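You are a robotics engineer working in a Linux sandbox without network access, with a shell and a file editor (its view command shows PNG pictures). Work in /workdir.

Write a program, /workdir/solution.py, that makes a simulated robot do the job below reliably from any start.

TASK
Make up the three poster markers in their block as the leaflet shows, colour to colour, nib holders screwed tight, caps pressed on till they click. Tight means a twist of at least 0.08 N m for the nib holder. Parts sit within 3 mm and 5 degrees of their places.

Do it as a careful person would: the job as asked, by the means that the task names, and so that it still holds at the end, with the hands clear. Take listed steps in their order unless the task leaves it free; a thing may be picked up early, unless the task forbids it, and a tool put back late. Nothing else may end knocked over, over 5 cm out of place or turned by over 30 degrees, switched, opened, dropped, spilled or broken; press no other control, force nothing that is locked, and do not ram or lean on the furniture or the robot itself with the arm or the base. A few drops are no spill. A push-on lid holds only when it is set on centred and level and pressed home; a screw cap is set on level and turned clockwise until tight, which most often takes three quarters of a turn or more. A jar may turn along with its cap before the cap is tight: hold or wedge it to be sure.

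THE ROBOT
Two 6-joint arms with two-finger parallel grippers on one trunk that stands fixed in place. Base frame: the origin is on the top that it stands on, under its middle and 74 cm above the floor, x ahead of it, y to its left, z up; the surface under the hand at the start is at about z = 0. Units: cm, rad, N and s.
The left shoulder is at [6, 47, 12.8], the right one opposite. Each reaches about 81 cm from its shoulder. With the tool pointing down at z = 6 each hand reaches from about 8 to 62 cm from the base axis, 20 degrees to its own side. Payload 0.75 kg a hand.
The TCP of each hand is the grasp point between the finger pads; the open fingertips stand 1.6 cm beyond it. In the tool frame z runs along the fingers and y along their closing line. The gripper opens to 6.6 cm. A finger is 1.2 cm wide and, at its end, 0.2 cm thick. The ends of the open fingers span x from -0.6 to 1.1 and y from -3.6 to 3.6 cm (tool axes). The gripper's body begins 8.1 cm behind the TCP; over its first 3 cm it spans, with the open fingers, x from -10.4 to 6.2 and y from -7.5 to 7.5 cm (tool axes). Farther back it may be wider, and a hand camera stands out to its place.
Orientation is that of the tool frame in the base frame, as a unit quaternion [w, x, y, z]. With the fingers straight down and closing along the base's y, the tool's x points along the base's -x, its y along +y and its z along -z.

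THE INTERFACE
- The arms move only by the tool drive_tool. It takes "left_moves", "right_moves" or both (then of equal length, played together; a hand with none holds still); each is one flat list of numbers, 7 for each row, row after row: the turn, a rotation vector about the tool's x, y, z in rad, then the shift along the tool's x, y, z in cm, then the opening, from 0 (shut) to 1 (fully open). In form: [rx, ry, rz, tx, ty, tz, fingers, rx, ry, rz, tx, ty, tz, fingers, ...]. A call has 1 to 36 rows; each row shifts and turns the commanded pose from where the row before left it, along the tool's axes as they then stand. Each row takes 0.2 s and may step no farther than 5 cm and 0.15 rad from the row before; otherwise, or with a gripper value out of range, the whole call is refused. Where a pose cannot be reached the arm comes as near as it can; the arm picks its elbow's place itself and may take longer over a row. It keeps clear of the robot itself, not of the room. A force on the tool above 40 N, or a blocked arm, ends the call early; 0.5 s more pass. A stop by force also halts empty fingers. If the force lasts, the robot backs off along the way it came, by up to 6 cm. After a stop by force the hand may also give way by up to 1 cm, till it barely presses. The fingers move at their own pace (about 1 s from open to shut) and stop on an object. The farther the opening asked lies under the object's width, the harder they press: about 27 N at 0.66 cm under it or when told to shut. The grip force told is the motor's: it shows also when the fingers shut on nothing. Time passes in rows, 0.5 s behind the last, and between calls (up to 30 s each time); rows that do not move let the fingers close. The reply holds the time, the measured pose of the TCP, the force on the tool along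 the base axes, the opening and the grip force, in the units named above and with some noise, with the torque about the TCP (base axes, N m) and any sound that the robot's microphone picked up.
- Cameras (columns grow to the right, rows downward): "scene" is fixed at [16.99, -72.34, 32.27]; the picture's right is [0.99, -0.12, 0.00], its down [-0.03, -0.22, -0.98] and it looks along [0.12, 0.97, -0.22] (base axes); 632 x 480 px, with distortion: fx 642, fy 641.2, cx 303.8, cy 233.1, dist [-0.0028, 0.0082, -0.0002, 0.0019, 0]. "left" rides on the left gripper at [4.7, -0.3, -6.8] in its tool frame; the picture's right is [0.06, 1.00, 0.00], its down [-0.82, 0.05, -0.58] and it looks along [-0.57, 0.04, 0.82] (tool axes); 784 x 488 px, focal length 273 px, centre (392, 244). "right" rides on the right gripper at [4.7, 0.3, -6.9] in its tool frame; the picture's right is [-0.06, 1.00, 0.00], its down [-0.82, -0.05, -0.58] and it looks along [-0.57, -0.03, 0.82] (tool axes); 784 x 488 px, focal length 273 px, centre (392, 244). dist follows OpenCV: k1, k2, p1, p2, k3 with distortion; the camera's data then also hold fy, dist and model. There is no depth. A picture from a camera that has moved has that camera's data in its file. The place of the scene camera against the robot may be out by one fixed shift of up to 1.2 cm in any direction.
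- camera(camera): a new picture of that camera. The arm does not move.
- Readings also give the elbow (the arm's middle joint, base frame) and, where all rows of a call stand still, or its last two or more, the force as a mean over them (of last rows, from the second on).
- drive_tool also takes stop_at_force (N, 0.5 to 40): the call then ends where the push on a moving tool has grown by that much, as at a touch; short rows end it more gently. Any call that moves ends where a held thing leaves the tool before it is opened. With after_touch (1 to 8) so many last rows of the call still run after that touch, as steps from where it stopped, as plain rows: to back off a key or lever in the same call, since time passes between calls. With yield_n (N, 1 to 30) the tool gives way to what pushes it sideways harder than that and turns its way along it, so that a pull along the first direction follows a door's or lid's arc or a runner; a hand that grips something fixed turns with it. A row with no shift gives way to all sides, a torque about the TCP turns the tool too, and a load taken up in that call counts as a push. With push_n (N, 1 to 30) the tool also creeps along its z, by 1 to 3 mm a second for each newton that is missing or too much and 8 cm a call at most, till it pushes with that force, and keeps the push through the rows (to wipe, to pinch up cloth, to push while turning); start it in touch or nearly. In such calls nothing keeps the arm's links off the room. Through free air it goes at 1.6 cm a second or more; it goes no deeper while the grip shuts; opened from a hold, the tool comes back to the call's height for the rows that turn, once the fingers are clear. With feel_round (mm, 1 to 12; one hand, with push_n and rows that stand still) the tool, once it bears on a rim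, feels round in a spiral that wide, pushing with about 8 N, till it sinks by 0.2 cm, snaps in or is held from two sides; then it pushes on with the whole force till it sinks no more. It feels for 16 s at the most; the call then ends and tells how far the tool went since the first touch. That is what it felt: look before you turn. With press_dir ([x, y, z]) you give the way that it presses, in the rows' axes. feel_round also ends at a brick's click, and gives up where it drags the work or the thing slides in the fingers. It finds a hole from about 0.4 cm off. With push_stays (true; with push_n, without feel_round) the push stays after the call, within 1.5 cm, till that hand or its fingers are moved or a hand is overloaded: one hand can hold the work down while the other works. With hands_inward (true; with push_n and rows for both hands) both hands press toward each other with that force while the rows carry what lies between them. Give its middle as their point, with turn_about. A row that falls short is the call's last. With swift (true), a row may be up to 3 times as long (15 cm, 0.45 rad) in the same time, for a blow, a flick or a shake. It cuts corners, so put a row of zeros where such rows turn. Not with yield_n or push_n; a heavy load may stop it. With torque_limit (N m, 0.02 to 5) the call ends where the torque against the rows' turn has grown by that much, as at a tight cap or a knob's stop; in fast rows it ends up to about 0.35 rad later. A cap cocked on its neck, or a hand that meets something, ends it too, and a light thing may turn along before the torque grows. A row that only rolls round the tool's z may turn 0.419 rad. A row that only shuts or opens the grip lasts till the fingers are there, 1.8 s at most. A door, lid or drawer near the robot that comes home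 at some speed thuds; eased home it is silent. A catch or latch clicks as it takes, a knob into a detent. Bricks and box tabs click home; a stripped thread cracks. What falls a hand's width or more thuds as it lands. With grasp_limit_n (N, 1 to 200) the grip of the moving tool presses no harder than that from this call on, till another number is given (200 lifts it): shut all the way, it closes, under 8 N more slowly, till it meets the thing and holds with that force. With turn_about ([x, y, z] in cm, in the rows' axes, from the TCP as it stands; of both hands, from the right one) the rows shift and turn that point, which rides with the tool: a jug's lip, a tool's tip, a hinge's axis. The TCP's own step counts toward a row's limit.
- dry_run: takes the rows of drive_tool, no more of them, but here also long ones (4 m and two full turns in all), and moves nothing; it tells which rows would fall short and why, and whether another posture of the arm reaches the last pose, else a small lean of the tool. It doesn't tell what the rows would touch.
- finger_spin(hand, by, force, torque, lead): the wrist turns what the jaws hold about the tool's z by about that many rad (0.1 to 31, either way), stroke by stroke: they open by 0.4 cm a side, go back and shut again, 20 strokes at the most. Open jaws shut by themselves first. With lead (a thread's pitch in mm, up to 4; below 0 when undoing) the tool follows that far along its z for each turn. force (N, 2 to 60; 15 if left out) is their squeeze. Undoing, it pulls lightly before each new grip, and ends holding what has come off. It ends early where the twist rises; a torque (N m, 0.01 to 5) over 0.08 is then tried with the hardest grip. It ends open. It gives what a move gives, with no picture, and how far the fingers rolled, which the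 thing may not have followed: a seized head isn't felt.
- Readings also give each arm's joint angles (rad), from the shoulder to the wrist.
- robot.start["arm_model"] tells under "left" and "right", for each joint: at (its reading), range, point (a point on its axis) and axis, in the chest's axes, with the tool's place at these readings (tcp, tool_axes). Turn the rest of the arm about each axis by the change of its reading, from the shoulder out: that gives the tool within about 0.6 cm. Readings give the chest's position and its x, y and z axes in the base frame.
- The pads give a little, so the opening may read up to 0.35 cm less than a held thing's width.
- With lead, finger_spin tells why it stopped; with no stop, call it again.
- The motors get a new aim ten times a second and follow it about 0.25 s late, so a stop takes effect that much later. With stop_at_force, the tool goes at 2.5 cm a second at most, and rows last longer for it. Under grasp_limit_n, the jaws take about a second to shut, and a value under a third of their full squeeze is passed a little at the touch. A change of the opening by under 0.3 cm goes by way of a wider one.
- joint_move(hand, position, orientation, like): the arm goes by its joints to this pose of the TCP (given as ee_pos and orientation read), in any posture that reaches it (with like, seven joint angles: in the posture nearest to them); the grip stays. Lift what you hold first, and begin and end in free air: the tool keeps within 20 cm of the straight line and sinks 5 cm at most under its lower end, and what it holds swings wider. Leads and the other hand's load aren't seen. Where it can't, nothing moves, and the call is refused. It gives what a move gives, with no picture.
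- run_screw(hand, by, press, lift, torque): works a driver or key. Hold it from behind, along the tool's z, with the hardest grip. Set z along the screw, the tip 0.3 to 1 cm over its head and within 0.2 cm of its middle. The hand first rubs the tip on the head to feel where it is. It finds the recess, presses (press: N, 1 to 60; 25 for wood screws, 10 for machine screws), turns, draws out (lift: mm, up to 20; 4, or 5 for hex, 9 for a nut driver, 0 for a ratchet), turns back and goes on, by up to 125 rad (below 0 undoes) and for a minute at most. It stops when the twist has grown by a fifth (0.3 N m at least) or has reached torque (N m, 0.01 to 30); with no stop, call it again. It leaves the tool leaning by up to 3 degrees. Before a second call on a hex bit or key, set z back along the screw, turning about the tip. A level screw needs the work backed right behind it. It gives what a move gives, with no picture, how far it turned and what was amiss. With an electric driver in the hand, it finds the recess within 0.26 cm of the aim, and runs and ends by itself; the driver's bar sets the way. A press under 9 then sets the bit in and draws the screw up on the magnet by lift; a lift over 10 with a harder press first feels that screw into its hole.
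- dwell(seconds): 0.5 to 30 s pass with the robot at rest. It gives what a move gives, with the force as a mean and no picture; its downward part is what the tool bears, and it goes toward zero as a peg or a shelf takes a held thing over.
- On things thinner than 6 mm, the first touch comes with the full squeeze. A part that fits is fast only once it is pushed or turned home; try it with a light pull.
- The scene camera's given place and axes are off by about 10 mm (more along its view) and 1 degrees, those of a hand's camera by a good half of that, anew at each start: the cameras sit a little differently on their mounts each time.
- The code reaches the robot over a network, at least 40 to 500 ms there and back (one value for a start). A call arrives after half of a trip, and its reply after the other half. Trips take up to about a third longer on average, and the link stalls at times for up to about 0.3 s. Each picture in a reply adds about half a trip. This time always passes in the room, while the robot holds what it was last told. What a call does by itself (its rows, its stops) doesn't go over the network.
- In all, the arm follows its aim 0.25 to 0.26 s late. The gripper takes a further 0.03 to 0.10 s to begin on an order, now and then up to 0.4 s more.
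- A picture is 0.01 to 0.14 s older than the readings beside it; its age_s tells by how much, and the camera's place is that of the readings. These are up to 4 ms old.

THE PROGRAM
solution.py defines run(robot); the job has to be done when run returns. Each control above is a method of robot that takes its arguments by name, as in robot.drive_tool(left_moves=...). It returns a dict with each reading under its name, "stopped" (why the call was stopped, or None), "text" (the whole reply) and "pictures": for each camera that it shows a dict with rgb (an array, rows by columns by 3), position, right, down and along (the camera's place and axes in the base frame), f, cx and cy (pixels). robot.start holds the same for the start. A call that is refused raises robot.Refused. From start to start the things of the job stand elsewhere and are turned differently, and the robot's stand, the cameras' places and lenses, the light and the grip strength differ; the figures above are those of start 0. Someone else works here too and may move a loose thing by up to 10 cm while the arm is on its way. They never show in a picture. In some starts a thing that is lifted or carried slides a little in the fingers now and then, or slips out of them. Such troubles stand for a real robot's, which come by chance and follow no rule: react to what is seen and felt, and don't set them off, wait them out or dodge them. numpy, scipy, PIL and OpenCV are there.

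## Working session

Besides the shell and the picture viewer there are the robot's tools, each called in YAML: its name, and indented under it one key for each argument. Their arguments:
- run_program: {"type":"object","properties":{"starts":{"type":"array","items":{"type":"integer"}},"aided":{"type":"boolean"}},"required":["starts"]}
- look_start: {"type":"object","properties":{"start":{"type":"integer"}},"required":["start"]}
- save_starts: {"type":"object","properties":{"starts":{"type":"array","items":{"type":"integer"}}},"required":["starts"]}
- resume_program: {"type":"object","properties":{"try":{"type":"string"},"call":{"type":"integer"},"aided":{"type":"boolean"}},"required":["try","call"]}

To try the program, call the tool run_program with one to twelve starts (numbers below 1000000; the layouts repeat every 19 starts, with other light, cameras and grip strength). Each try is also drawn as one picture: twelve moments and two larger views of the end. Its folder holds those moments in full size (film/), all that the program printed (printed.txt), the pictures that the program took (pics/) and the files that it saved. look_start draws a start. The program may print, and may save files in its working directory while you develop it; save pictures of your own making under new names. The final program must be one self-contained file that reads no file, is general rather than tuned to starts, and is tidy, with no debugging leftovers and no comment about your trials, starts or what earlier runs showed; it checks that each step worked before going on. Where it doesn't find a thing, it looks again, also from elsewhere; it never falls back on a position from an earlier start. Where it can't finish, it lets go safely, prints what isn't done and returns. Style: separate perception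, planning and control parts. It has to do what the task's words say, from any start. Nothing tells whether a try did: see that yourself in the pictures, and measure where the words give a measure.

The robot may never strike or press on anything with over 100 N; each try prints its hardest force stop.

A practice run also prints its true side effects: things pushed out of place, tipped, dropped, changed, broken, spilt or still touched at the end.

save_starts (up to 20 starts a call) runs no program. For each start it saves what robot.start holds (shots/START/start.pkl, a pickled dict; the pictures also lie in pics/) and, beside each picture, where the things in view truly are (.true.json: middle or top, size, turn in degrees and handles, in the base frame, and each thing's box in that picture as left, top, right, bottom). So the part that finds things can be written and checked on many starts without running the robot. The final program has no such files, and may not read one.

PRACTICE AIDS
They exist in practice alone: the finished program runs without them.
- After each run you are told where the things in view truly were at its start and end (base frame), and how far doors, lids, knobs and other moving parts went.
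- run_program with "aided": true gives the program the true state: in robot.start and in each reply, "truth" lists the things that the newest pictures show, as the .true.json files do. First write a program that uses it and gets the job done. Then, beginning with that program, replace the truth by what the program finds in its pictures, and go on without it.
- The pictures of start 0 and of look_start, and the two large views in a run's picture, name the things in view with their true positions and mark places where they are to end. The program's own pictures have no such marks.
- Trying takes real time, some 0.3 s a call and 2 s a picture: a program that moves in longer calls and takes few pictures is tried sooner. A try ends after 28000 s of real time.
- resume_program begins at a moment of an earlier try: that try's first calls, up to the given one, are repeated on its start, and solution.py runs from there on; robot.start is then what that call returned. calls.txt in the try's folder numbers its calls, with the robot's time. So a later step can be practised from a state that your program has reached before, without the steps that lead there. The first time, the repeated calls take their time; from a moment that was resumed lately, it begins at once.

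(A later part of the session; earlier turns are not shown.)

View /workdir/view/scenes0.png

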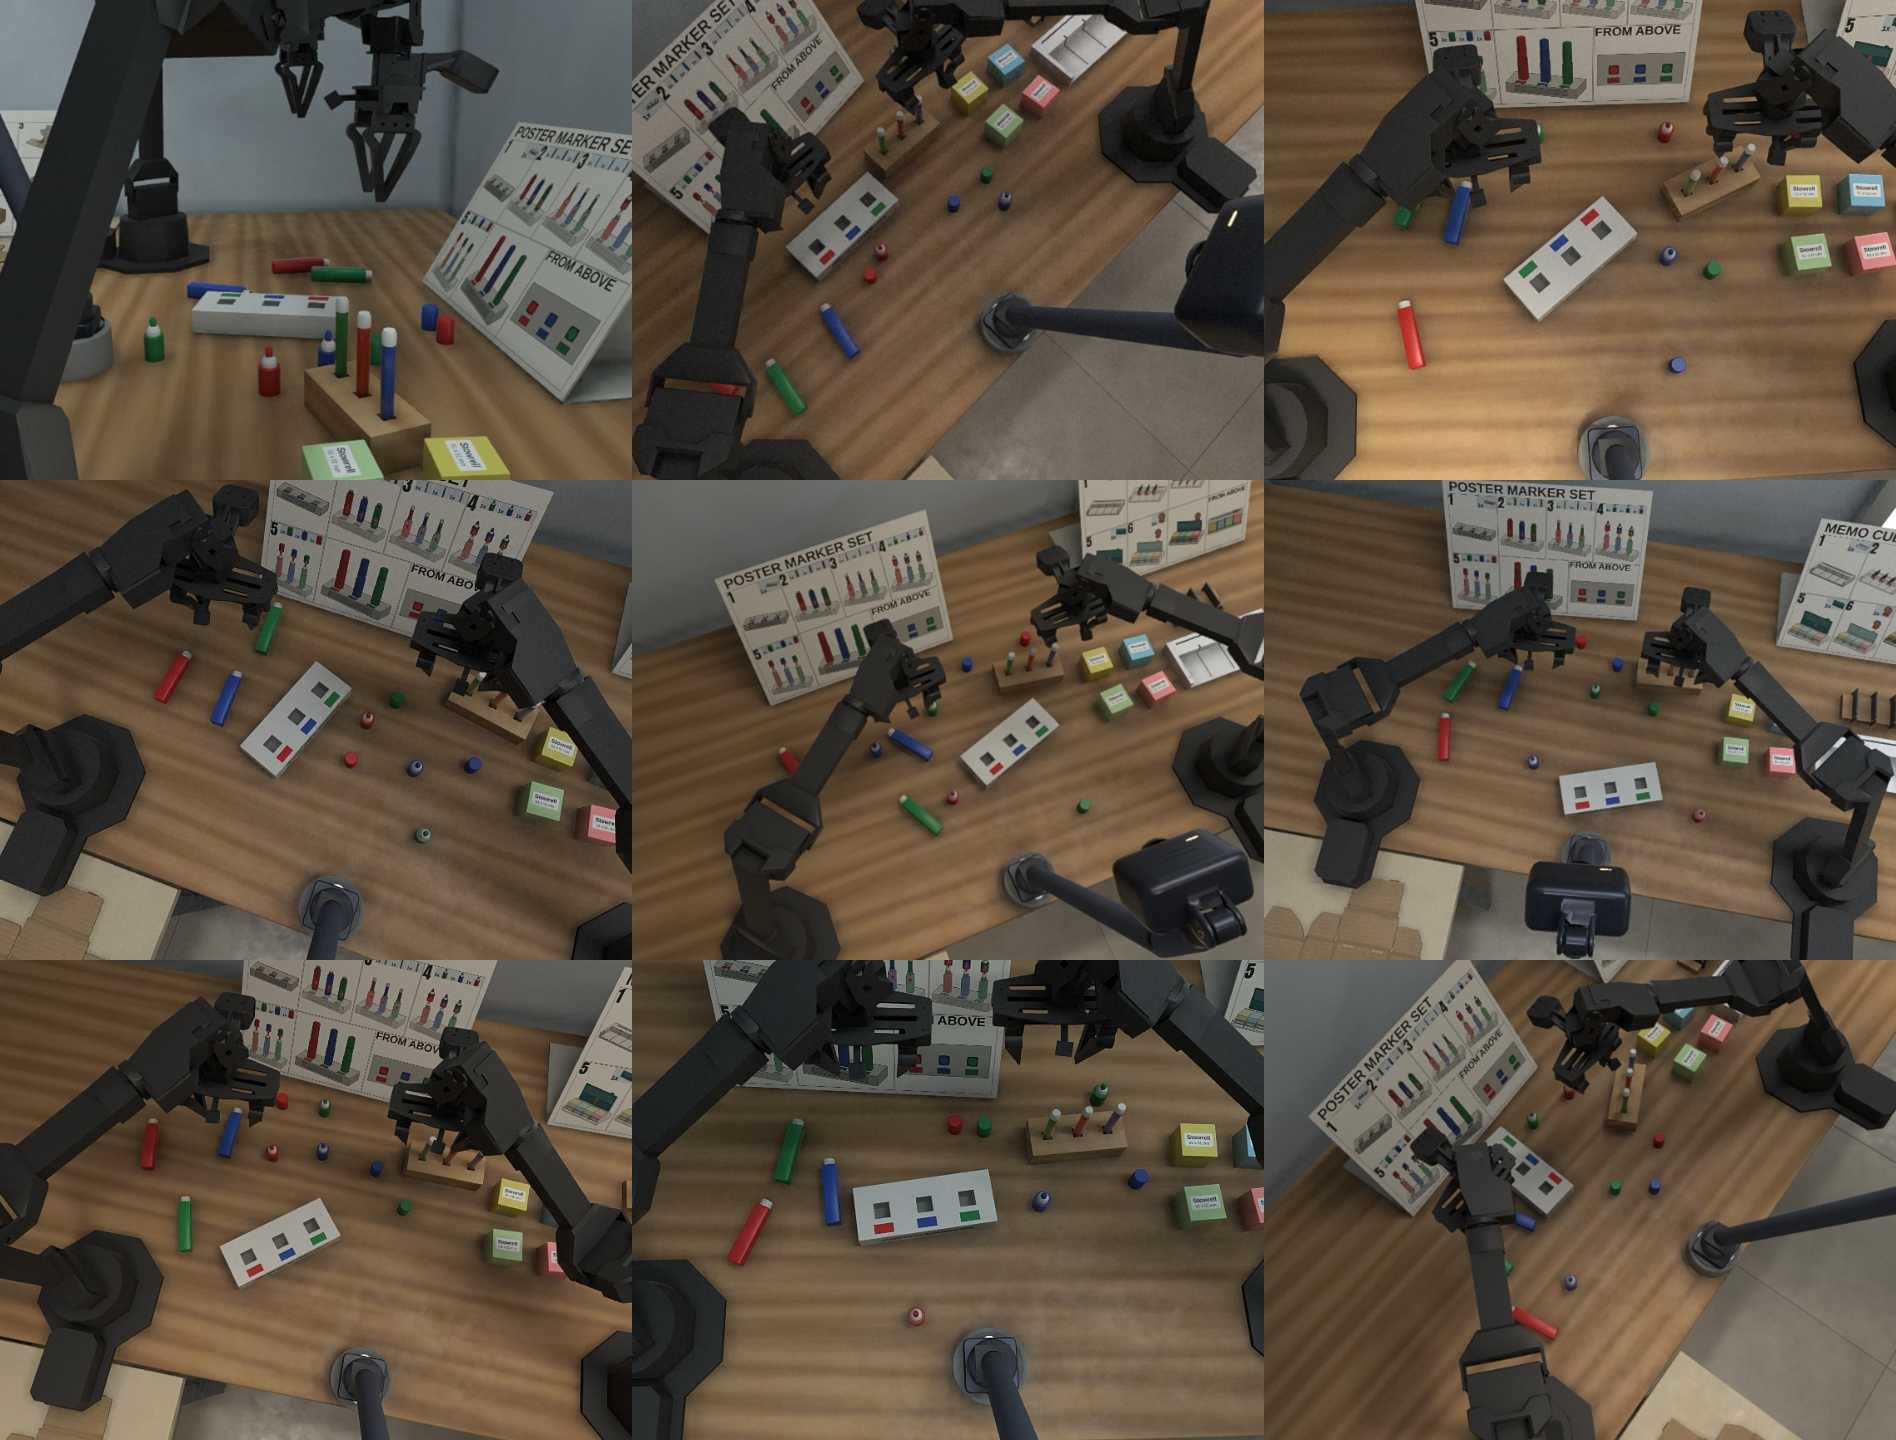

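View /workdir/view/scenes1.png

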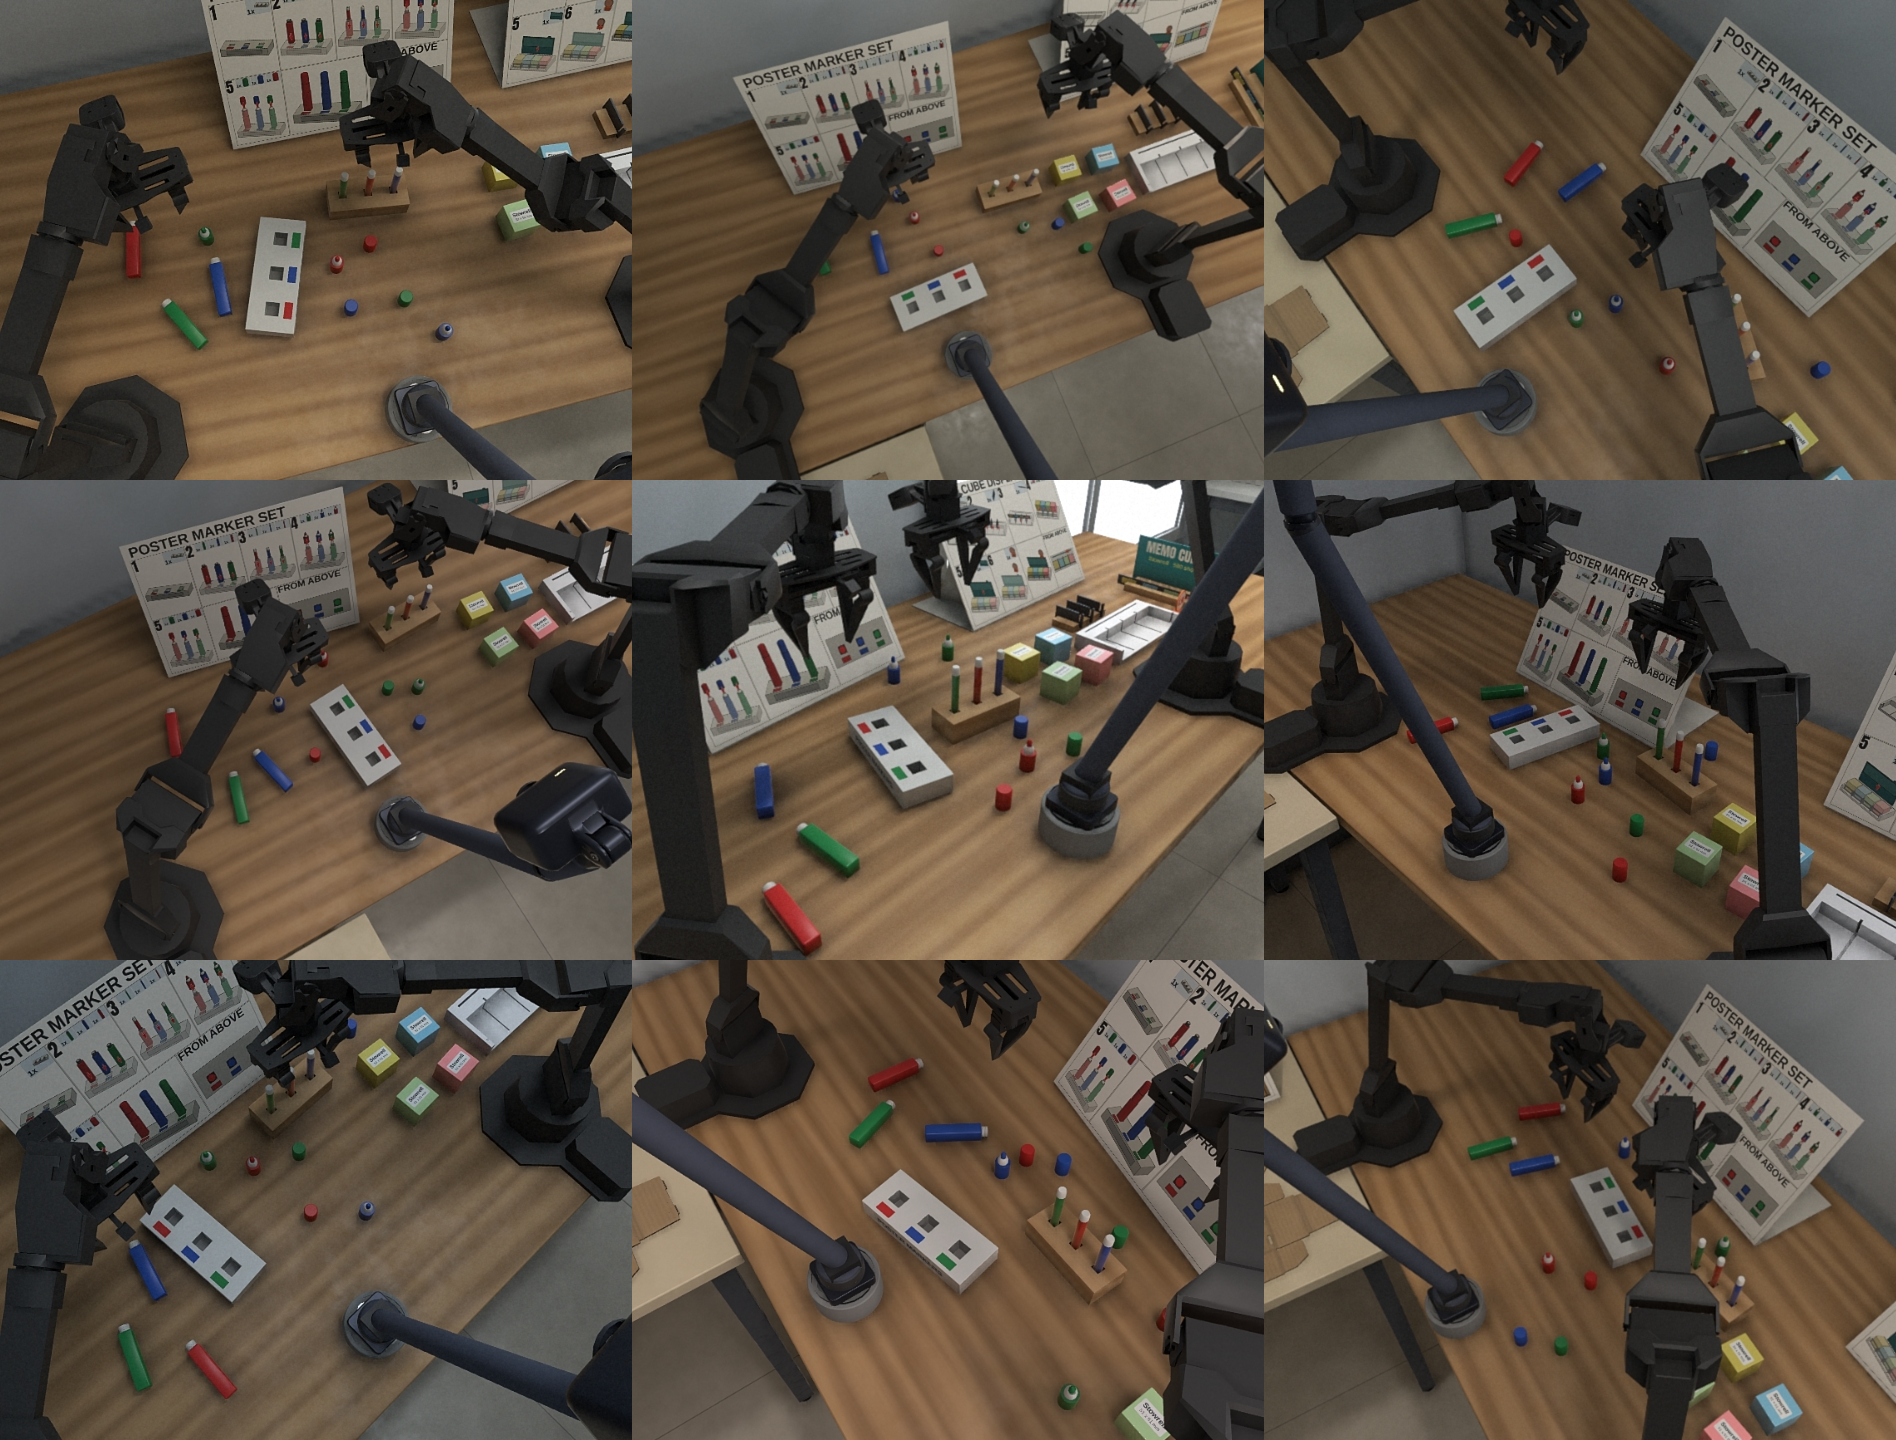

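```bash
mkdir -p /workdir/exp && cd /workdir && cat > exp/base.py <<'EOF'
import numpy as np, pickle, time
from scipy.spatial.transform import Rotation as Rot
np.set_printoptions(precision=3, suppress=True, linewidth=200)
def quat_R(q): return Rot.from_quat([q[1],q[2],q[3],q[0]]).as_matrix()
def R_quat(R):
    q=Rot.from_matrix(R).as_quat(); return [q[3],q[0],q[1],q[2]]
DOWN=np.diag([-1.,1,-1])
def rz(a): return Rot.from_rotvec([0,0,np.radians(a)]).as_matrix()
def ry(a): return Rot.from_rotvec([0,np.radians(a),0]).as_matrix()
def rx(a): return Rot.from_rotvec([np.radians(a),0,0]).as_matrix()
class Arm:
    def __init__(s,robot,side):
        s.r=robot; s.side=side; s.upd(robot.start); s.cp=s.p.copy(); s.cR=s.R.copy(); s.open=1.0
    def upd(s,rep):
        s.rep=rep; s.p=np.array(rep[s.side+'_ee_pos'],float); s.R=quat_R(rep[s.side+'_orientation'])
    def rows(s,p,R,step=4,astep=0.14,n=None,hold=0):
        p=np.array(p,float)
        rv=Rot.from_matrix(s.cR.T@R).as_rotvec()
        n=n or max(1,int(np.ceil(max(np.linalg.norm(p-s.cp)/step,np.linalg.norm(rv)/astep))))
        out=[];Rk=s.cR.copy()
        for k in range(n):
            out+= list(rv/n)+list(Rk.T@(p-s.cp)/n)+[s.open]
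            Rk=Rk@Rot.from_rotvec(rv/n).as_matrix()
        out+=([0]*6+[s.open])*hold
        return [float(v) for v in out]
    def go(s,p,R=None,step=4,astep=0.14,n=None,hold=0,**kw):
        R=s.cR if R is None else R
        rep=s.r.drive_tool(**{s.side+'_moves':s.rows(p,R,step,astep,n,hold)},**kw)
        s.cp=np.array(p,float); s.cR=R.copy(); s.upd(rep)
        print(s.side,'t',rep['time_s'],'cmd',s.cp,'got',s.p,'err',s.p-s.cp,'rot',np.degrees(Rot.from_matrix(s.R@s.cR.T).as_rotvec()),'F',rep[s.side+'_wrist_force'],rep['stopped'],list(rep.get('pictures',{})))
        return rep
EOF
cat > exp/e1.py <<'EOF'
def run(robot):
    L=Arm(robot,'left');R=Arm(robot,'right')
    print(robot.start.keys())
    t=time.time()
    rep=R.go([30,-12,24],DOWN); print(rep['text']); print(rep.keys()); print(time.time()-t)
    rep=R.go([30,-12,24],DOWN)
    rep=R.go([30,-12,24],DOWN)
    rep=robot.camera(camera='right'); print(rep['text']); print(rep.keys()); print(rep.get('truth'))
    rep=robot.dwell(seconds=1); print(rep['text'])
    R.go([28,-25,28],DOWN)
    L.go([40,10,22],DOWN)
    robot.camera(camera='left')
    L.go([42,10,20],ry(-25)@DOWN)
    robot.camera(camera='left')
    L.go([44,18,20],ry(-25)@DOWN)
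    robot.camera(camera='left')
    L.go([44,2,20],ry(-25)@DOWN)
    robot.camera(camera='left')
    L.go([28,9,20],DOWN)
    L.go([22,9,10],DOWN)
    robot.camera(camera='left')
    L.go([22,9,20],DOWN)
    L.go([34,34,15],DOWN)
    L.go([34,34,6],DOWN)
    robot.camera(camera='left')
    L.go([34,34,20],DOWN)
    rep=robot.dry_run(left_moves=L.rows([30,-40,10],DOWN,n=3)); print(rep['text']); print(rep.keys())
    R.go([22.9,-10.1,20],DOWN)
    R.go([22.9,-10.1,9],DOWN)
    robot.camera(camera='right')
    for k in range(6):
        R.go(R.cp+[0.1,0,0])
    for k in range(6):
        R.go(R.cp+[0,0.1,0])
    for k in range(6):
        R.go(R.cp+[0,0,0.1])
    R.go([22.9,-10.1,20],DOWN)
    R.go([30.9,-19.4,20],DOWN)
    R.go([30.9,-19.4,15],DOWN)
    robot.camera(camera='right')
    print(time.time()-t)
EOF
cat exp/base.py exp/e1.py > solution.py
```

```text
(no output)
```

run_program:
  starts: [0]
  aided: true

```text
start 0: the program ran to its end; ended at 43 s after 48 calls; force stops 0; side effects: none; picture: runs/002_start0/film.png
truly, at the start (base frame, cm): marker block middle [24.8, 9.0, 1.7], turned 165.0 degrees; marker barrel middle [32.2, 35.0, 1.1], turned -85.0 degrees; ink cartridge middle [30.9, -19.4, 6.4], turned -75.0 degrees; marker barrel middle [17.8, 21.4, 1.1], turned -116.0 degrees; ink cartridge middle [32.1, -23.8, 6.4], turned -75.0 degrees; marker barrel middle [38.3, 28.3, 1.1], turned -104.0 degrees; ink cartridge middle [29.7, -15.1, 6.4], turned -75.0 degrees; nib holder middle [22.9, -10.1, 2.7], turned -55.0 degrees; marker cap middle [46.6, 0.8, 1.6], turned 56.0 degrees; nib holder middle [29.9, -6.6, 2.7], turned 134.0 degrees; marker cap middle [46.1, 5.6, 1.6], turned 71.0 degrees; nib holder middle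 [9.9, 0.5, 2.7], turned 100.0 degrees; marker cap middle [36.0, -3.9, 1.6], turned -21.0 degrees; cartridge holder middle [30.9, -19.4, 2.0], turned -75.0 degrees; memo cube middle [36.0, -32.0, 2.5], turned -94.0 degrees; memo cube middle [26.5, -31.5, 2.5], turned -87.0 degrees
truly, at the end (base frame, cm): marker block middle [24.8, 9.0, 1.7], turned 165.0 degrees; marker barrel middle [32.2, 35.0, 1.1], turned -85.0 degrees; ink cartridge middle [30.9, -19.4, 6.4], turned -75.0 degrees; marker barrel middle [17.8, 21.4, 1.1], turned -116.0 degrees; ink cartridge middle [32.1, -23.8, 6.4], turned -75.0 degrees; marker barrel middle [38.3, 28.3, 1.1], turned -104.0 degrees; ink cartridge middle [29.7, -15.1, 6.4], turned -75.0 degrees; nib holder middle [22.9, -10.1, 2.7], turned -55.0 degrees; marker cap middle [46.6, 0.8, 1.6], turned 56.0 degrees; nib holder middle [29.9, -6.6, 2.7], turned 134.0 degrees; marker cap middle [46.1, 5.6, 1.6], turned 71.0 degrees; nib holder middle [9.9, 0.5, 2.7], turned 100.0 degrees; marker cap middle [36.0, -3.9, 1.6], turned -21.0 degrees; cartridge holder middle [30.9, -19.4, 2.0], turned -75.0 degrees; memo cube middle [26.5, -31.5, 2.5], turned -87.0 degrees; memo cube middle [36.0, -32.0, 2.5], turned -94.0 degrees
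[ 23.18 -10.19   9.45] err [-0.12 -0.09  0.45] rot [ 0.344 -0.344 -0.229] F [-3.2, -6.0, 0.3] None []
right t 28.4 cmd [ 23.4 -10.1   9. ] got [ 23.22 -10.19   9.45] err [-0.18 -0.09  0.45] rot [ 0.344 -0.344 -0.229] F [-2.4, -4.9, 0.0] None []
right t 29.2 cmd [ 23.5 -10.1   9. ] got [ 23.37 -10.24   9.42] err [-0.13 -0.14  0.42] rot [ 0.344 -0.344 -0.115] F [-2.9, -6.4, -0.3] None []
right t 30.0 cmd [ 23.5 -10.    9. ] got [ 23.38 -10.23   9.38] err [-0.12 -0.23  0.38] rot [ 0.229 -0.344 -0.115] F [-3.7, -7.1, -0.6] None []
right t 30.8 cmd [23.5 -9.9  9. ] got [ 23.44 -10.12   9.36] err [-0.06 -0.22  0.36] rot [ 0.229 -0.344 -0.115] F [-4.2, -8.6, -1.6] None []
right t 31.6 cmd [23.5 -9.8  9. ] got [ 23.48 -10.03   9.36] err [-0.02 -0.23  0.36] rot [ 0.344 -0.344 -0.115] F [-3.7, -9.1, -1.0] None []
right t 32.4 cmd [23.5 -9.7  9. ] got [23.52 -9.9   9.37] err [ 0.02 -0.2   0.37] rot [ 0.458 -0.344 -0.115] F [-2.6, -9.5, -1.0] None []
right t 33.2 cmd [23.5 -9.6  9. ] got [23.6  -9.78  9.38] err [ 0.1  -0.18  0.38] rot [ 0.344 -0.458 -0.115] F [-3.7, -8.7, -1.7] None []
right t 34.0 cmd [23.5 -9.5  9. ] got [23.58 -9.75  9.39] err [ 0.08 -0.25  0.39] rot [ 0.458 -0.344 -0.115] F [-4.5, -8.3, -1.7] None []
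right t 34.8 cmd [23.5 -9.5  9.1] got [23.57 -9.73  9.39] err [ 0.07 -0.23  0.29] rot [ 0.344 -0.344 -0.229] F [-3.3, -8.5, -0.9] None []
right t 35.6 cmd [23.5 -9.5  9.2] got [23.55 -9.7   9.44] err [ 0.05 -0.2   0.24] rot [ 0.344 -0.344 -0.229] F [-4.2, -9.0, -0.9] None []
right t 36.4 cmd [23.5 -9.5  9.3] got [23.56 -9.68  9.48] err [ 0.06 -0.18  0.18] rot [ 0.344 -0.344 -0.229] F [-2.4, -6.1, -1.2] None []
right t 37.2 cmd [23.5 -9.5  9.4] got [23.54 -9.69  9.58] err [ 0.04 -0.19  0.18] rot [ 0.115 -0.344 -0.229] F [-3.6, -8.5, -2.5] None []
right t 38.1 cmd [23.5 -9.5  9.5] got [23.53 -9.71  9.66] err [ 0.03 -0.21  0.16] rot [ 0.    -0.229 -0.115] F [-2.9, -7.5, -2.3] None []
right t 38.9 cmd [23.5 -9.5  9.6] got [23.53 -9.71  9.68] err [ 0.03 -0.21  0.08] rot [ 0.    -0.229 -0.115] F [-1.5, -3.9, -1.6] None []
right t 40.1 cmd [ 22.9 -10.1  20. ] got [ 22.95 -10.32  18.88] err [ 0.05 -0.22 -1.12] rot [-1.375  0.458 -0.229] F [0.6, 0.7, -4.0] None []
right t 41.5 cmd [ 30.9 -19.4  20. ] got [ 30.8  -19.25  19.49] err [-0.1   0.15 -0.51] rot [-0.688  0.458  0.   ] F [5.6, 7.2, 2.7] None []
right t 42.5 cmd [ 30.9 -19.4  15. ] got [ 30.88 -19.32  15.81] err [-0.02  0.08  0.81] rot [ 0.573 -0.573 -0.115] F [2.2, 0.4, 4.1] None []
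50.955936431884766
```

```bash
cd /workdir && ls runs/002_start0 runs/002_start0/pics runs/002_start0/film; cut -c1-330 runs/002_start0/printed.txt | head -100; head -12 runs/002_start0/calls.txt | cut -c1-200
```

```text
runs/002_start0:
calls.txt
film
film.png
pics
printed.txt
solution.py

runs/002_start0/film:
00_0s.png
01_6s.png
02_6s.png
03_12s.png
04_18s.png
05_24s.png
06_24s.png
07_29s.png
08_35s.png
09_40s.png
10_40s.png
11_43s.png

runs/002_start0/pics:
000_left.json
000_left.png
000_right.json
000_right.png
000_scene.json
000_scene.png
004_right.json
004_right.png
009_left.json
009_left.png
011_left.json
011_left.png
013_left.json
013_left.png
016_left.json
016_left.png
019_left.json
019_left.png
024_left.json
024_left.png
030_right.json
030_right.png
055_right.json
055_right.png
dict_keys(['stopped', 'text', 'time_s', 'left_ee_pos', 'left_orientation', 'left_wrist_force', 'left_wrist_torque', 'left_gripper_width', 'left_grasp_force', 'left_joint angles', 'left_elbow', 'right_ee_pos', 'right_orientation', 'right_wrist_force', 'right_wrist_torque', 'right_gripper_width', 'right_grasp_force', 'right_joint 
right t 1.0 cmd [ 30. -12.  24.] got [ 30.3  -11.8   23.43] err [ 0.3   0.2  -0.57] rot [-0.802  0.573  0.115] F [6.9, 9.8, 4.6] None []
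time_s: 1.0
left_ee_pos: [29.59, 19.57, 29.91]
left_orientation: [-0.003, 0.0, 1.0, 0.005]
left_wrist_force: [1.1, -1.0, 1.5]
left_wrist_torque: [0.05, 0.09, -0.02]
left_gripper_width: 6.59
left_grasp_force: 0.1
left_joint angles: [0.862, 0.047, 0.0, 1.274, -0.002, 1.834, 0.86]
left_elbow: [10.8, 41.39, 42.51]
right_ee_pos: [30.3, -11.8, 23.43]
right_orientation: [-0.005, -0.001, 1.0, -0.007]
right_wrist_force: [6.9, 9.8, 4.6]
right_wrist_torque: [-0.18, 0.04, 0.03]
right_gripper_width: 6.59
right_grasp_force: 0.1
right_joint angles: [0.967, 0.255, 0.0, 1.215, 0.0, 1.691, 0.963]
right_elbow: [13.6, -36.1, 40.3]
right joints allow a turn about the tool's z of: [2.094, -4.014]
chest position: [-0.0, -0.0, 12.8]
chest axes: [[1.0, 0.0, 0.0], [0.0, 1.0, 0.0], [0.0, 0.0, 1.0]]
dict_keys(['stopped', 'text', 'time_s', 'left_ee_pos', 'left_orientation', 'left_wrist_force', 'left_wrist_torque', 'left_gripper_width', 'left_grasp_force', 'left_joint angles', 'left_elbow', 'right_ee_pos', 'right_orientation', 'right_wrist_force', 'right_wrist_torque', 'right_gripper_width', 'right_grasp_force', 'right_joint 
0.877422571182251
right t 1.8 cmd [ 30. -12.  24.] got [ 30.2  -11.91  23.31] err [ 0.2   0.09 -0.69] rot [-1.031  0.688  0.115] F [7.0, 9.7, 4.3] None []
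right t 2.6 cmd [ 30. -12.  24.] got [ 30.19 -11.91  23.31] err [ 0.19  0.09 -0.69] rot [-1.031  0.688  0.115] F [7.3, 9.2, 4.4] None []
taken
dict_keys(['stopped', 'text', 'taken', 'truth', 'pictures'])
[{'name': 'marker block', 'centre': [24.8, 9.0, 1.7], 'size': [20.0, 8.0, 3.4], 'yaw': 165.0, 'tilt': 0, 'foot_top_z': [0.0, 3.4]}, {'name': 'marker barrel', 'centre': [32.2, 35.0, 1.1], 'size': [2.2, 2.2, 10.2], 'yaw': -85.0, 'tilt': 90, 'foot_top_z': [0.0, 2.2]}, {'name': 'ink cartridge', 'centre': [30.9, -19.4, 6.4], 'size': 
time_s: 4.4
left_ee_pos: [29.57, 19.57, 29.9]
left_orientation: [-0.003, 0.0, 1.0, 0.006]
left_wrist_force: [1.3, -1.0, 1.1]
left_mean force: [1.16, -0.97, 1.45]
left_wrist_torque: [0.01, 0.07, -0.02]
left_gripper_width: 6.59
left_grasp_force: 0.1
left_joint angles: [0.862, 0.047, 0.0, 1.274, -0.003, 1.833, 0.86]
left_elbow: [10.8, 41.39, 42.51]
right_ee_pos: [30.17, -11.92, 23.32]
right_orientation: [-0.006, -0.002, 1.0, -0.009]
right_wrist_force: [7.1, 8.7, 3.8]
right_mean force: [6.72, 9.13, 3.66]
right_wrist_torque: [-0.15, 0.09, 0.02]
right_gripper_width: 6.59
right_grasp_force: 0.0
right_joint angles: [0.967, 0.25, 0.0, 1.227, 0.002, 1.688, 0.963]
right_elbow: [13.51, -36.21, 40.39]
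chest position: [-0.0, -0.0, 12.8]
chest axes: [[1.0, 0.0, 0.0], [0.0, 1.0, 0.0], [0.0, 0.0, 1.0]]
right t 5.8 cmd [ 28. -25.  28.] got [ 27.98 -24.4   27.8 ] err [-0.02  0.6  -0.2 ] rot [ 0.     0.115 -0.115] F [5.4, 6.0, 3.4] None []
left t 7.4 cmd [40. 10. 22.] got [39.74 10.03 22.12] err [-0.26  0.03  0.12] rot [0.229 0.    0.115] F [-10.0, 11.9, -8.0] None []
left t 9.0 cmd [42. 10. 20.] got [42.13  9.85 18.76] err [ 0.13 -0.15 -1.24] rot [ 0.944  1.347 -0.025] F [8.5, -10.4, 3.0] None []
left t 10.3 cmd [44. 18. 20.] got [44.13 17.64 19.23] err [ 0.13 -0.36 -0.77] rot [ 0.721  0.987 -0.075] F [8.1, -8.9, 1.7] None []
left t 11.9 cmd [44.  2. 20.] got [43.87  1.95 19.94] err [-0.13 -0.05 -0.06] rot [ 0.025  0.402 -0.112] F [-9.4, 13.6, -5.9] None []
left t 13.7 cmd [28.  9. 20.] got [28.34  8.85 19.16] err [ 0.34 -0.15 -0.84] rot [1.146 0.    0.   ] F [5.4, -9.4, 2.3] None []
left t 14.9 cmd [22.  9. 10.] got [22.21  9.11  9.51] err [ 0.21  0.11 -0.49] rot [1.375 0.115 0.   ] F [4.6, -8.7, 0.4] None []
left t 16.2 cmd [22.  9. 20.] got [21.94  8.86 18.55] err [-0.06 -0.14 -1.45] rot [1.948 0.344 0.115] F [0.1, 1.4, -4.1] None []
left t 18.5 cmd [34. 34. 15.] got [34.05 33.6  14.94] err [ 0.05 -0.4  -0.06] rot [0.115 0.458 0.115] F [6.6, -3.2, 2.5] None []
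left t 19.7 cmd [34. 34.  6.] got [34.25 33.87  6.78] err [ 0.25 -0.13  0.78] rot [-0.458 -0.573  0.115] F [1.2, -0.9, 3.6] None []
left t 21.2 cmd [34. 34. 20.] got [33.96 34.2  19.02] err [-0.04  0.2  -0.98] rot [0.344 1.26  0.115] F [-0.2, 0.1, -5.0] None []
left hand would fall short: row 2, 3 (row 2: the arm is stretched; short by 12.7 cm and 0.0 rad; no clear posture reaches the last pose from here)
dict_keys(['stopped', 'text', 'left hand would fall short', 'truth', 'pictures'])
right t 23.0 cmd [ 22.9 -10.1  20. ] got [ 22.71 -10.55  20.56] err [-0.19 -0.45  0.56] rot [ 0.    -0.115 -0.229] F [-2.8, -8.2, -3.7] None []
right t 24.2 cmd [ 22.9 -10.1   9. ] got [ 23.02 -10.07  10.01] err [0.12 0.03 1.01] rot [ 0.802 -0.458 -0.229] F [0.3, 2.1, 2.8] None []
right t 25.1 cmd [ 23.  -10.1   9. ] got [ 23.   -10.11   9.72] err [ 0.   -0.01  0.72] rot [ 0.573 -0.344 -0.229] F [-0.7, -0.5, 1.9] None []
right t 25.9 cmd [ 23.1 -10.1   9. ] got [ 23.05 -10.14   9.58] err [-0.05 -0.04  0.58] rot [ 0.458 -0.458 -0.229] F [-2.8, -4.6, 1.1] None []
right t 26.8 cmd [ 23.2 -10.1   9. ] got [ 23.06 -10.14   9.58] err [-0.14 -0.04  0.58] rot [ 0.458 -0.458 -0.229] F [-3.1, -3.9, 0.2] None []
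right t 27.6 cmd [ 23.3 -10.1   9. ] got [ 23.18 -10.19   9.45] err [-0.12 -0.09  0.45] rot [ 0.344 -0.344 -0.229] F [-3.2, -6.0, 0.3] None []
right t 28.4 cmd [ 23.4 -10.1   9. ] got [ 23.22 -10.19   9.45] err [-0.18 -0.09  0.45] rot [ 0.344 -0.344 -0.229] F [-2.4, -4.9, 0.0] None []
right t 29.2 cmd [ 23.5 -10.1   9. ] got [ 23.37 -10.24   9.42] err [-0.13 -0.14  0.42] rot [ 0.344 -0.344 -0.115] F [-2.9, -6.4, -0.3] None []
right t 30.0 cmd [ 23.5 -10.    9. ] got [ 23.38 -10.23   9.38] err [-0.12 -0.23  0.38] rot [ 0.229 -0.344 -0.115] F [-3.7, -7.1, -0.6] None []
right t 30.8 cmd [23.5 -9.9  9. ] got [ 23.44 -10.12   9.36] err [-0.06 -0.22  0.36] rot [ 0.229 -0.344 -0.115] F [-4.2, -8.6, -1.6] None []
right t 31.6 cmd [23.5 -9.8  9. ] got [ 23.48 -10.03   9.36] err [-0.02 -0.23  0.36] rot [ 0.344 -0.344 -0.115] F [-3.7, -9.1, -1.0] None []
right t 32.4 cmd [23.5 -9.7  9. ] got [23.52 -9.9   9.37] err [ 0.02 -0.2   0.37] rot [ 0.458 -0.344 -0.115] F [-2.6, -9.5, -1.0] None []
right t 33.2 cmd [23.5 -9.6  9. ] got [23.6  -9.78  9.38] err [ 0.1  -0.18  0.38] rot [ 0.344 -0.458 -0.115] F [-3.7, -8.7, -1.7] None []
right t 34.0 cmd [23.5 -9.5  9. ] got [23.58 -9.75  9.39] err [ 0.08 -0.25  0.39] rot [ 0.458 -0.344 -0.115] F [-4.5, -8.3, -1.7] None []
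right t 34.8 cmd [23.5 -9.5  9.1] got [23.57 -9.73  9.39] err [ 0.07 -0.23  0.29] rot [ 0.344 -0.344 -0.229] F [-3.3, -8.5, -0.9] None []
right t 35.6 cmd [23.5 -9.5  9.2] got [23.55 -9.7   9.44] err [ 0.05 -0.2   0.24] rot [ 0.344 -0.344 -0.229] F [-4.2, -9.0, -0.9] None []
right t 36.4 cmd [23.5 -9.5  9.3] got [23.56 -9.68  9.48] err [ 0.06 -0.18  0.18] rot [ 0.344 -0.344 -0.229] F [-2.4, -6.1, -1.2] None []
right t 37.2 cmd [23.5 -9.5  9.4] got [23.54 -9.69  9.58] err [ 0.04 -0.19  0.18] rot [ 0.115 -0.344 -0.229] F [-3.6, -8.5, -2.5] None []
right t 38.1 cmd [23.5 -9.5  9.5] got [23.53 -9.71  9.66] err [ 0.03 -0.21  0.16] rot [ 0.    -0.229 -0.115] F [-2.9, -7.5, -2.3] None []
right t 38.9 cmd [23.5 -9.5  9.6] got [23.53 -9.71  9.68] err [ 0.03 -0.21  0.08] rot [ 0.    -0.229 -0.115] F [-1.5, -3.9, -1.6] None []
right t 40.1 cmd [ 22.9 -10.1  20. ] got [ 22.95 -10.32  18.88] err [ 0.05 -0.22 -1.12] rot [-1.375  0.458 -0.229] F [0.6, 0.7, -4.0] None []
right t 41.5 cmd [ 30.9 -19.4  20. ] got [ 30.8  -19.25  19.49] err [-0.1   0.15 -0.51] rot [-0.688  0.458  0.   ] F [5.6, 7.2, 2.7] None []
right t 42.5 cmd [ 30.9 -19.4  15. ] got [ 30.88 -19.32  15.81] err [-0.02  0.08  0.81] rot [ 0.573 -0.573 -0.115] F [2.2, 0.4, 4.1] None []
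50.955936431884766
1 1.0 s drive_tool
2 1.8 s drive_tool
3 2.6 s drive_tool
4 2.7 s camera
5 4.4 s dwell
6 5.8 s drive_tool
7 7.4 s drive_tool
8 7.5 s camera
9 9.0 s drive_tool
10 9.1 s camera
11 10.3 s drive_tool
12 10.4 s camera
```

```bash
cd /workdir && cat > mont.py <<'EOF'
import sys,cv2,numpy as np
# usage: mont.py out cols scale [crop x0,y0,x1,y1|-] files...
out=sys.argv[1];cols=int(sys.argv[2]);sc=float(sys.argv[3]);crop=sys.argv[4];fs=sys.argv[5:]
ims=[]
for f in fs:
    im=cv2.imread(f)
    if crop!='-':
        x0,y0,x1,y1=map(int,crop.split(','));im=im[y0:y1,x0:x1]
    im=cv2.resize(im,None,fx=sc,fy=sc,interpolation=cv2.INTER_CUBIC if sc>1 else cv2.INTER_AREA)
    cv2.putText(im,f.split('/')[-1][:-4],(3,14),0,0.45,(0,255,255),1)
    ims.append(im)
H=max(i.shape[0] for i in ims);W=max(i.shape[1] for i in ims)
ims=[cv2.copyMakeBorder(i,0,H-i.shape[0],0,W-i.shape[1],0) for i in ims]
while len(ims)%cols: ims.append(np.zeros_like(ims[0]))
cv2.imwrite(out,np.vstack([np.hstack(ims[i:i+cols]) for i in range(0,len(ims),cols)]))
EOF
P=runs/002_start0/pics; python3 mont.py view/a.png 2 1 - $P/011_left.png $P/013_left.png $P/019_left.png $P/024_left.png $P/030_right.png $P/055_right.png
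```

```text
(no output)
```

View /workdir/view/a.png

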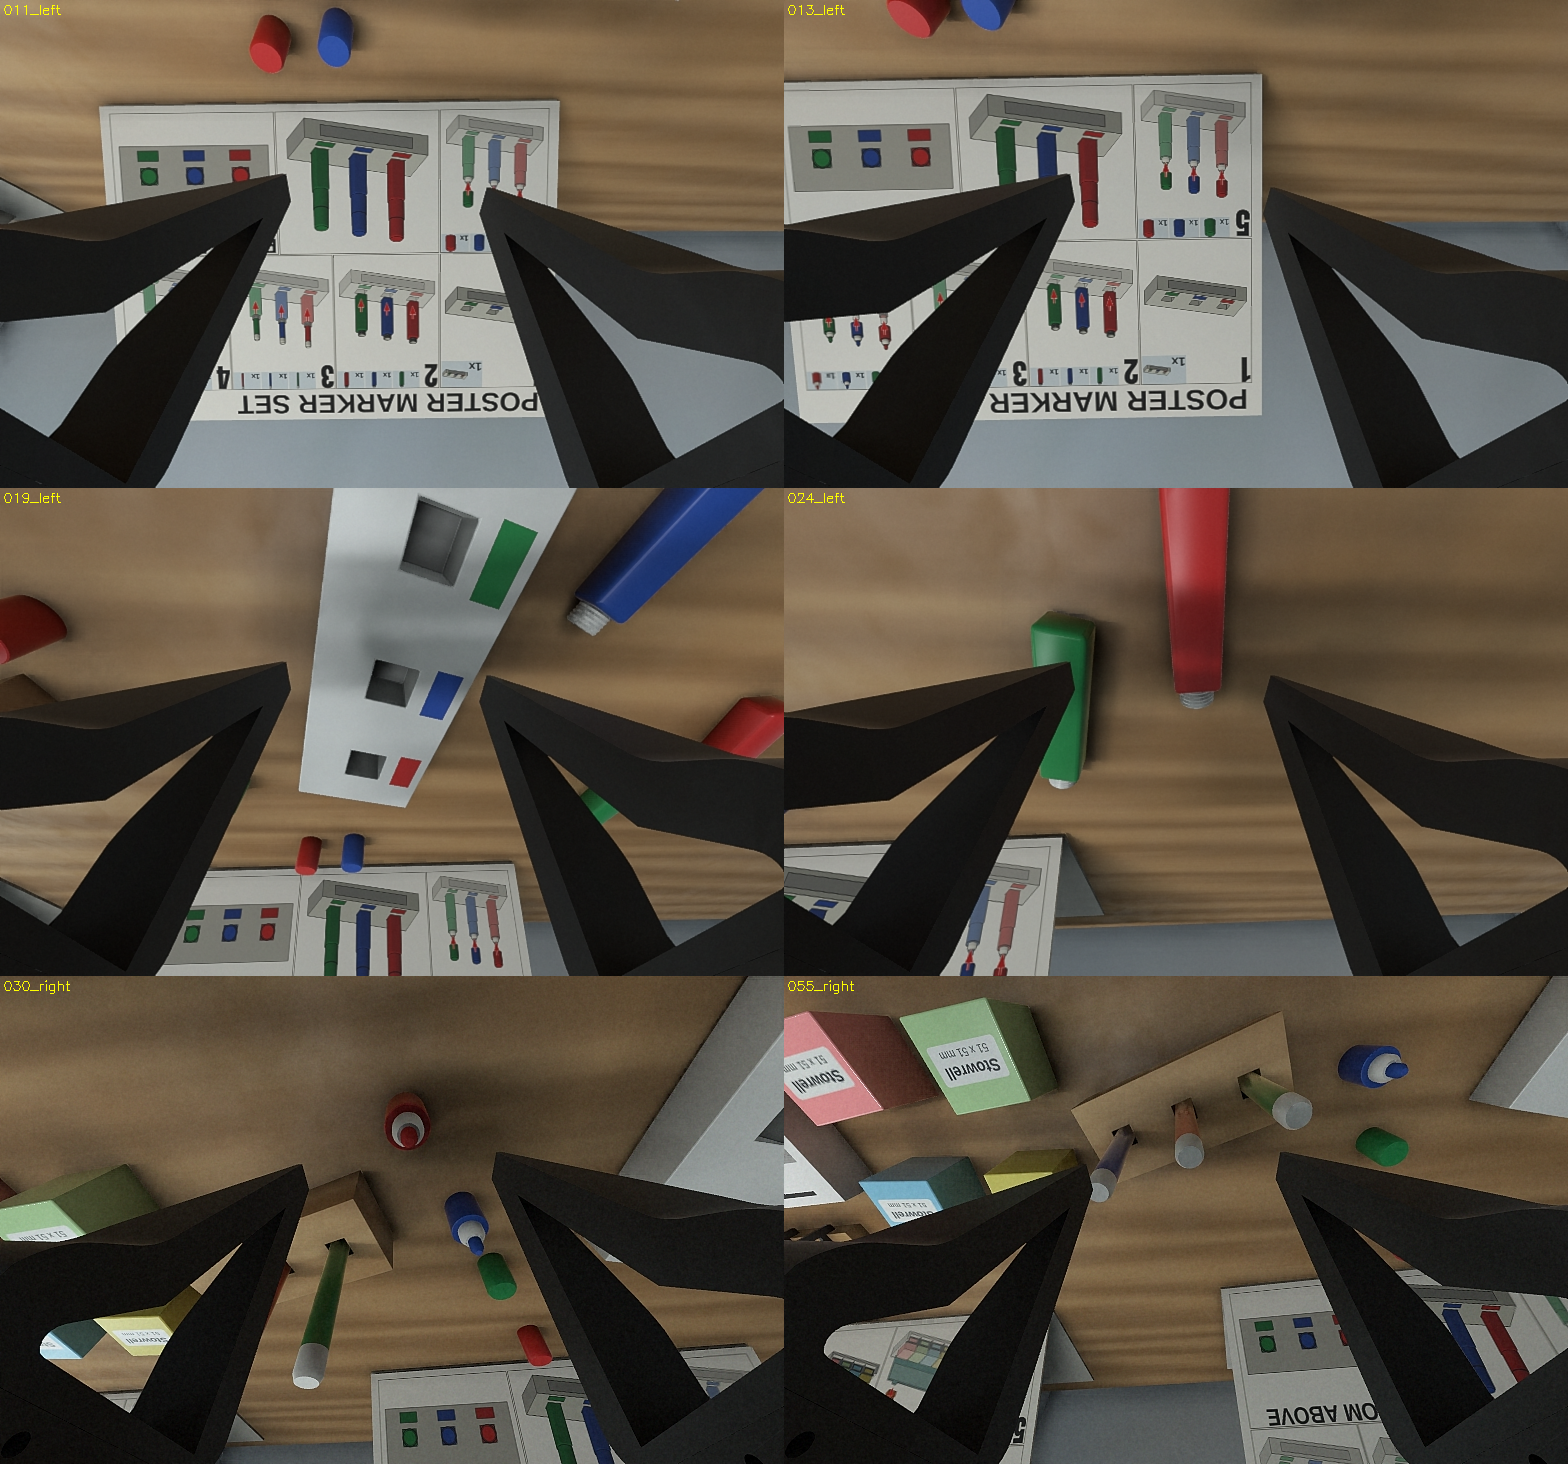

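```bash
cd /workdir && cat > tools.py <<'EOF'
import numpy as np, cv2, json, pickle, glob
from scipy.spatial.transform import Rotation as Rot
from scipy.optimize import least_squares
np.set_printoptions(precision=3, suppress=True, linewidth=200)
def load(p):
    p=p[:-4] if p.endswith('.png') else p
    d=json.load(open(p+'.json')); d={k:(np.array(v) if isinstance(v,list) else v) for k,v in d.items()}
    d['rgb']=cv2.imread(p+'.png')[:,:,::-1].copy(); return d
def camR(d):
    R=np.stack([d['right'],d['down'],d['along']],1); u,_,v=np.linalg.svd(R); return u@v
def proj(d,P,R=None,t=None):
    R=camR(d) if R is None else R; t=d['position'] if t is None else t
    c=(np.atleast_2d(P)-t)@R
    return np.stack([d['f']*c[:,0]/c[:,2]+d['cx'],d.get('fy',d['f'])*c[:,1]/c[:,2]+d['cy']],1)
def rz(a): return Rot.from_rotvec([0,0,np.radians(a)]).as_matrix()
def zoom(im,x0,y0,x1,y1,s,grid=10):
    z=cv2.resize(im[y0:y1,x0:x1],None,fx=s,fy=s,interpolation=cv2.INTER_CUBIC)
    for x in range((x0//grid+1)*grid,x1,grid):
        X=int((x-x0+.5)*s); cv2.line(z,(X,0),(X,6),(0,255,255),1)
        if x%(2*grid)==0: cv2.putText(z,str(x),(X-12,18),0,0.4,(0,255,255),1)
    for y in range((y0//grid+1)*grid,y1,grid):
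        Y=int((y-y0+.5)*s); cv2.line(z,(0,Y),(6,Y),(0,255,255),1)
        if y%(2*grid)==0: cv2.putText(z,str(y),(8,Y+4),0,0.4,(0,255,255),1)
    return z
EOF
python3 - <<'EOF'
from tools import *
ims=[]
for f in ['runs/002_start0/pics/019_left','runs/002_start0/pics/000_left','runs/002_start0/pics/000_right','runs/002_start0/pics/055_right']:
    d=load(f); im=d['rgb'][:,:,::-1].copy()
    for c,s,y in [([24.8,9,3.4],[20,8],165),([30.9,-19.4,4],[14,6],-75)]:
        P=np.array([[-1,-1,0],[1,-1,0],[1,1,0],[-1,1,0]])*[s[0]/2,s[1]/2,0]@rz(y).T+c
        cv2.polylines(im,[np.int32(proj(d,P))],True,(0,255,255),1)
    ims.append(im)
cv2.imwrite('view/a.png',np.vstack([np.hstack(ims[:2]),np.hstack(ims[2:])]))
im=cv2.imread('runs/002_start0/pics/019_left.png')
cv2.imwrite('view/b.png',zoom(im,280,0,660,330,4))
EOF
```

```text
(no output)
```

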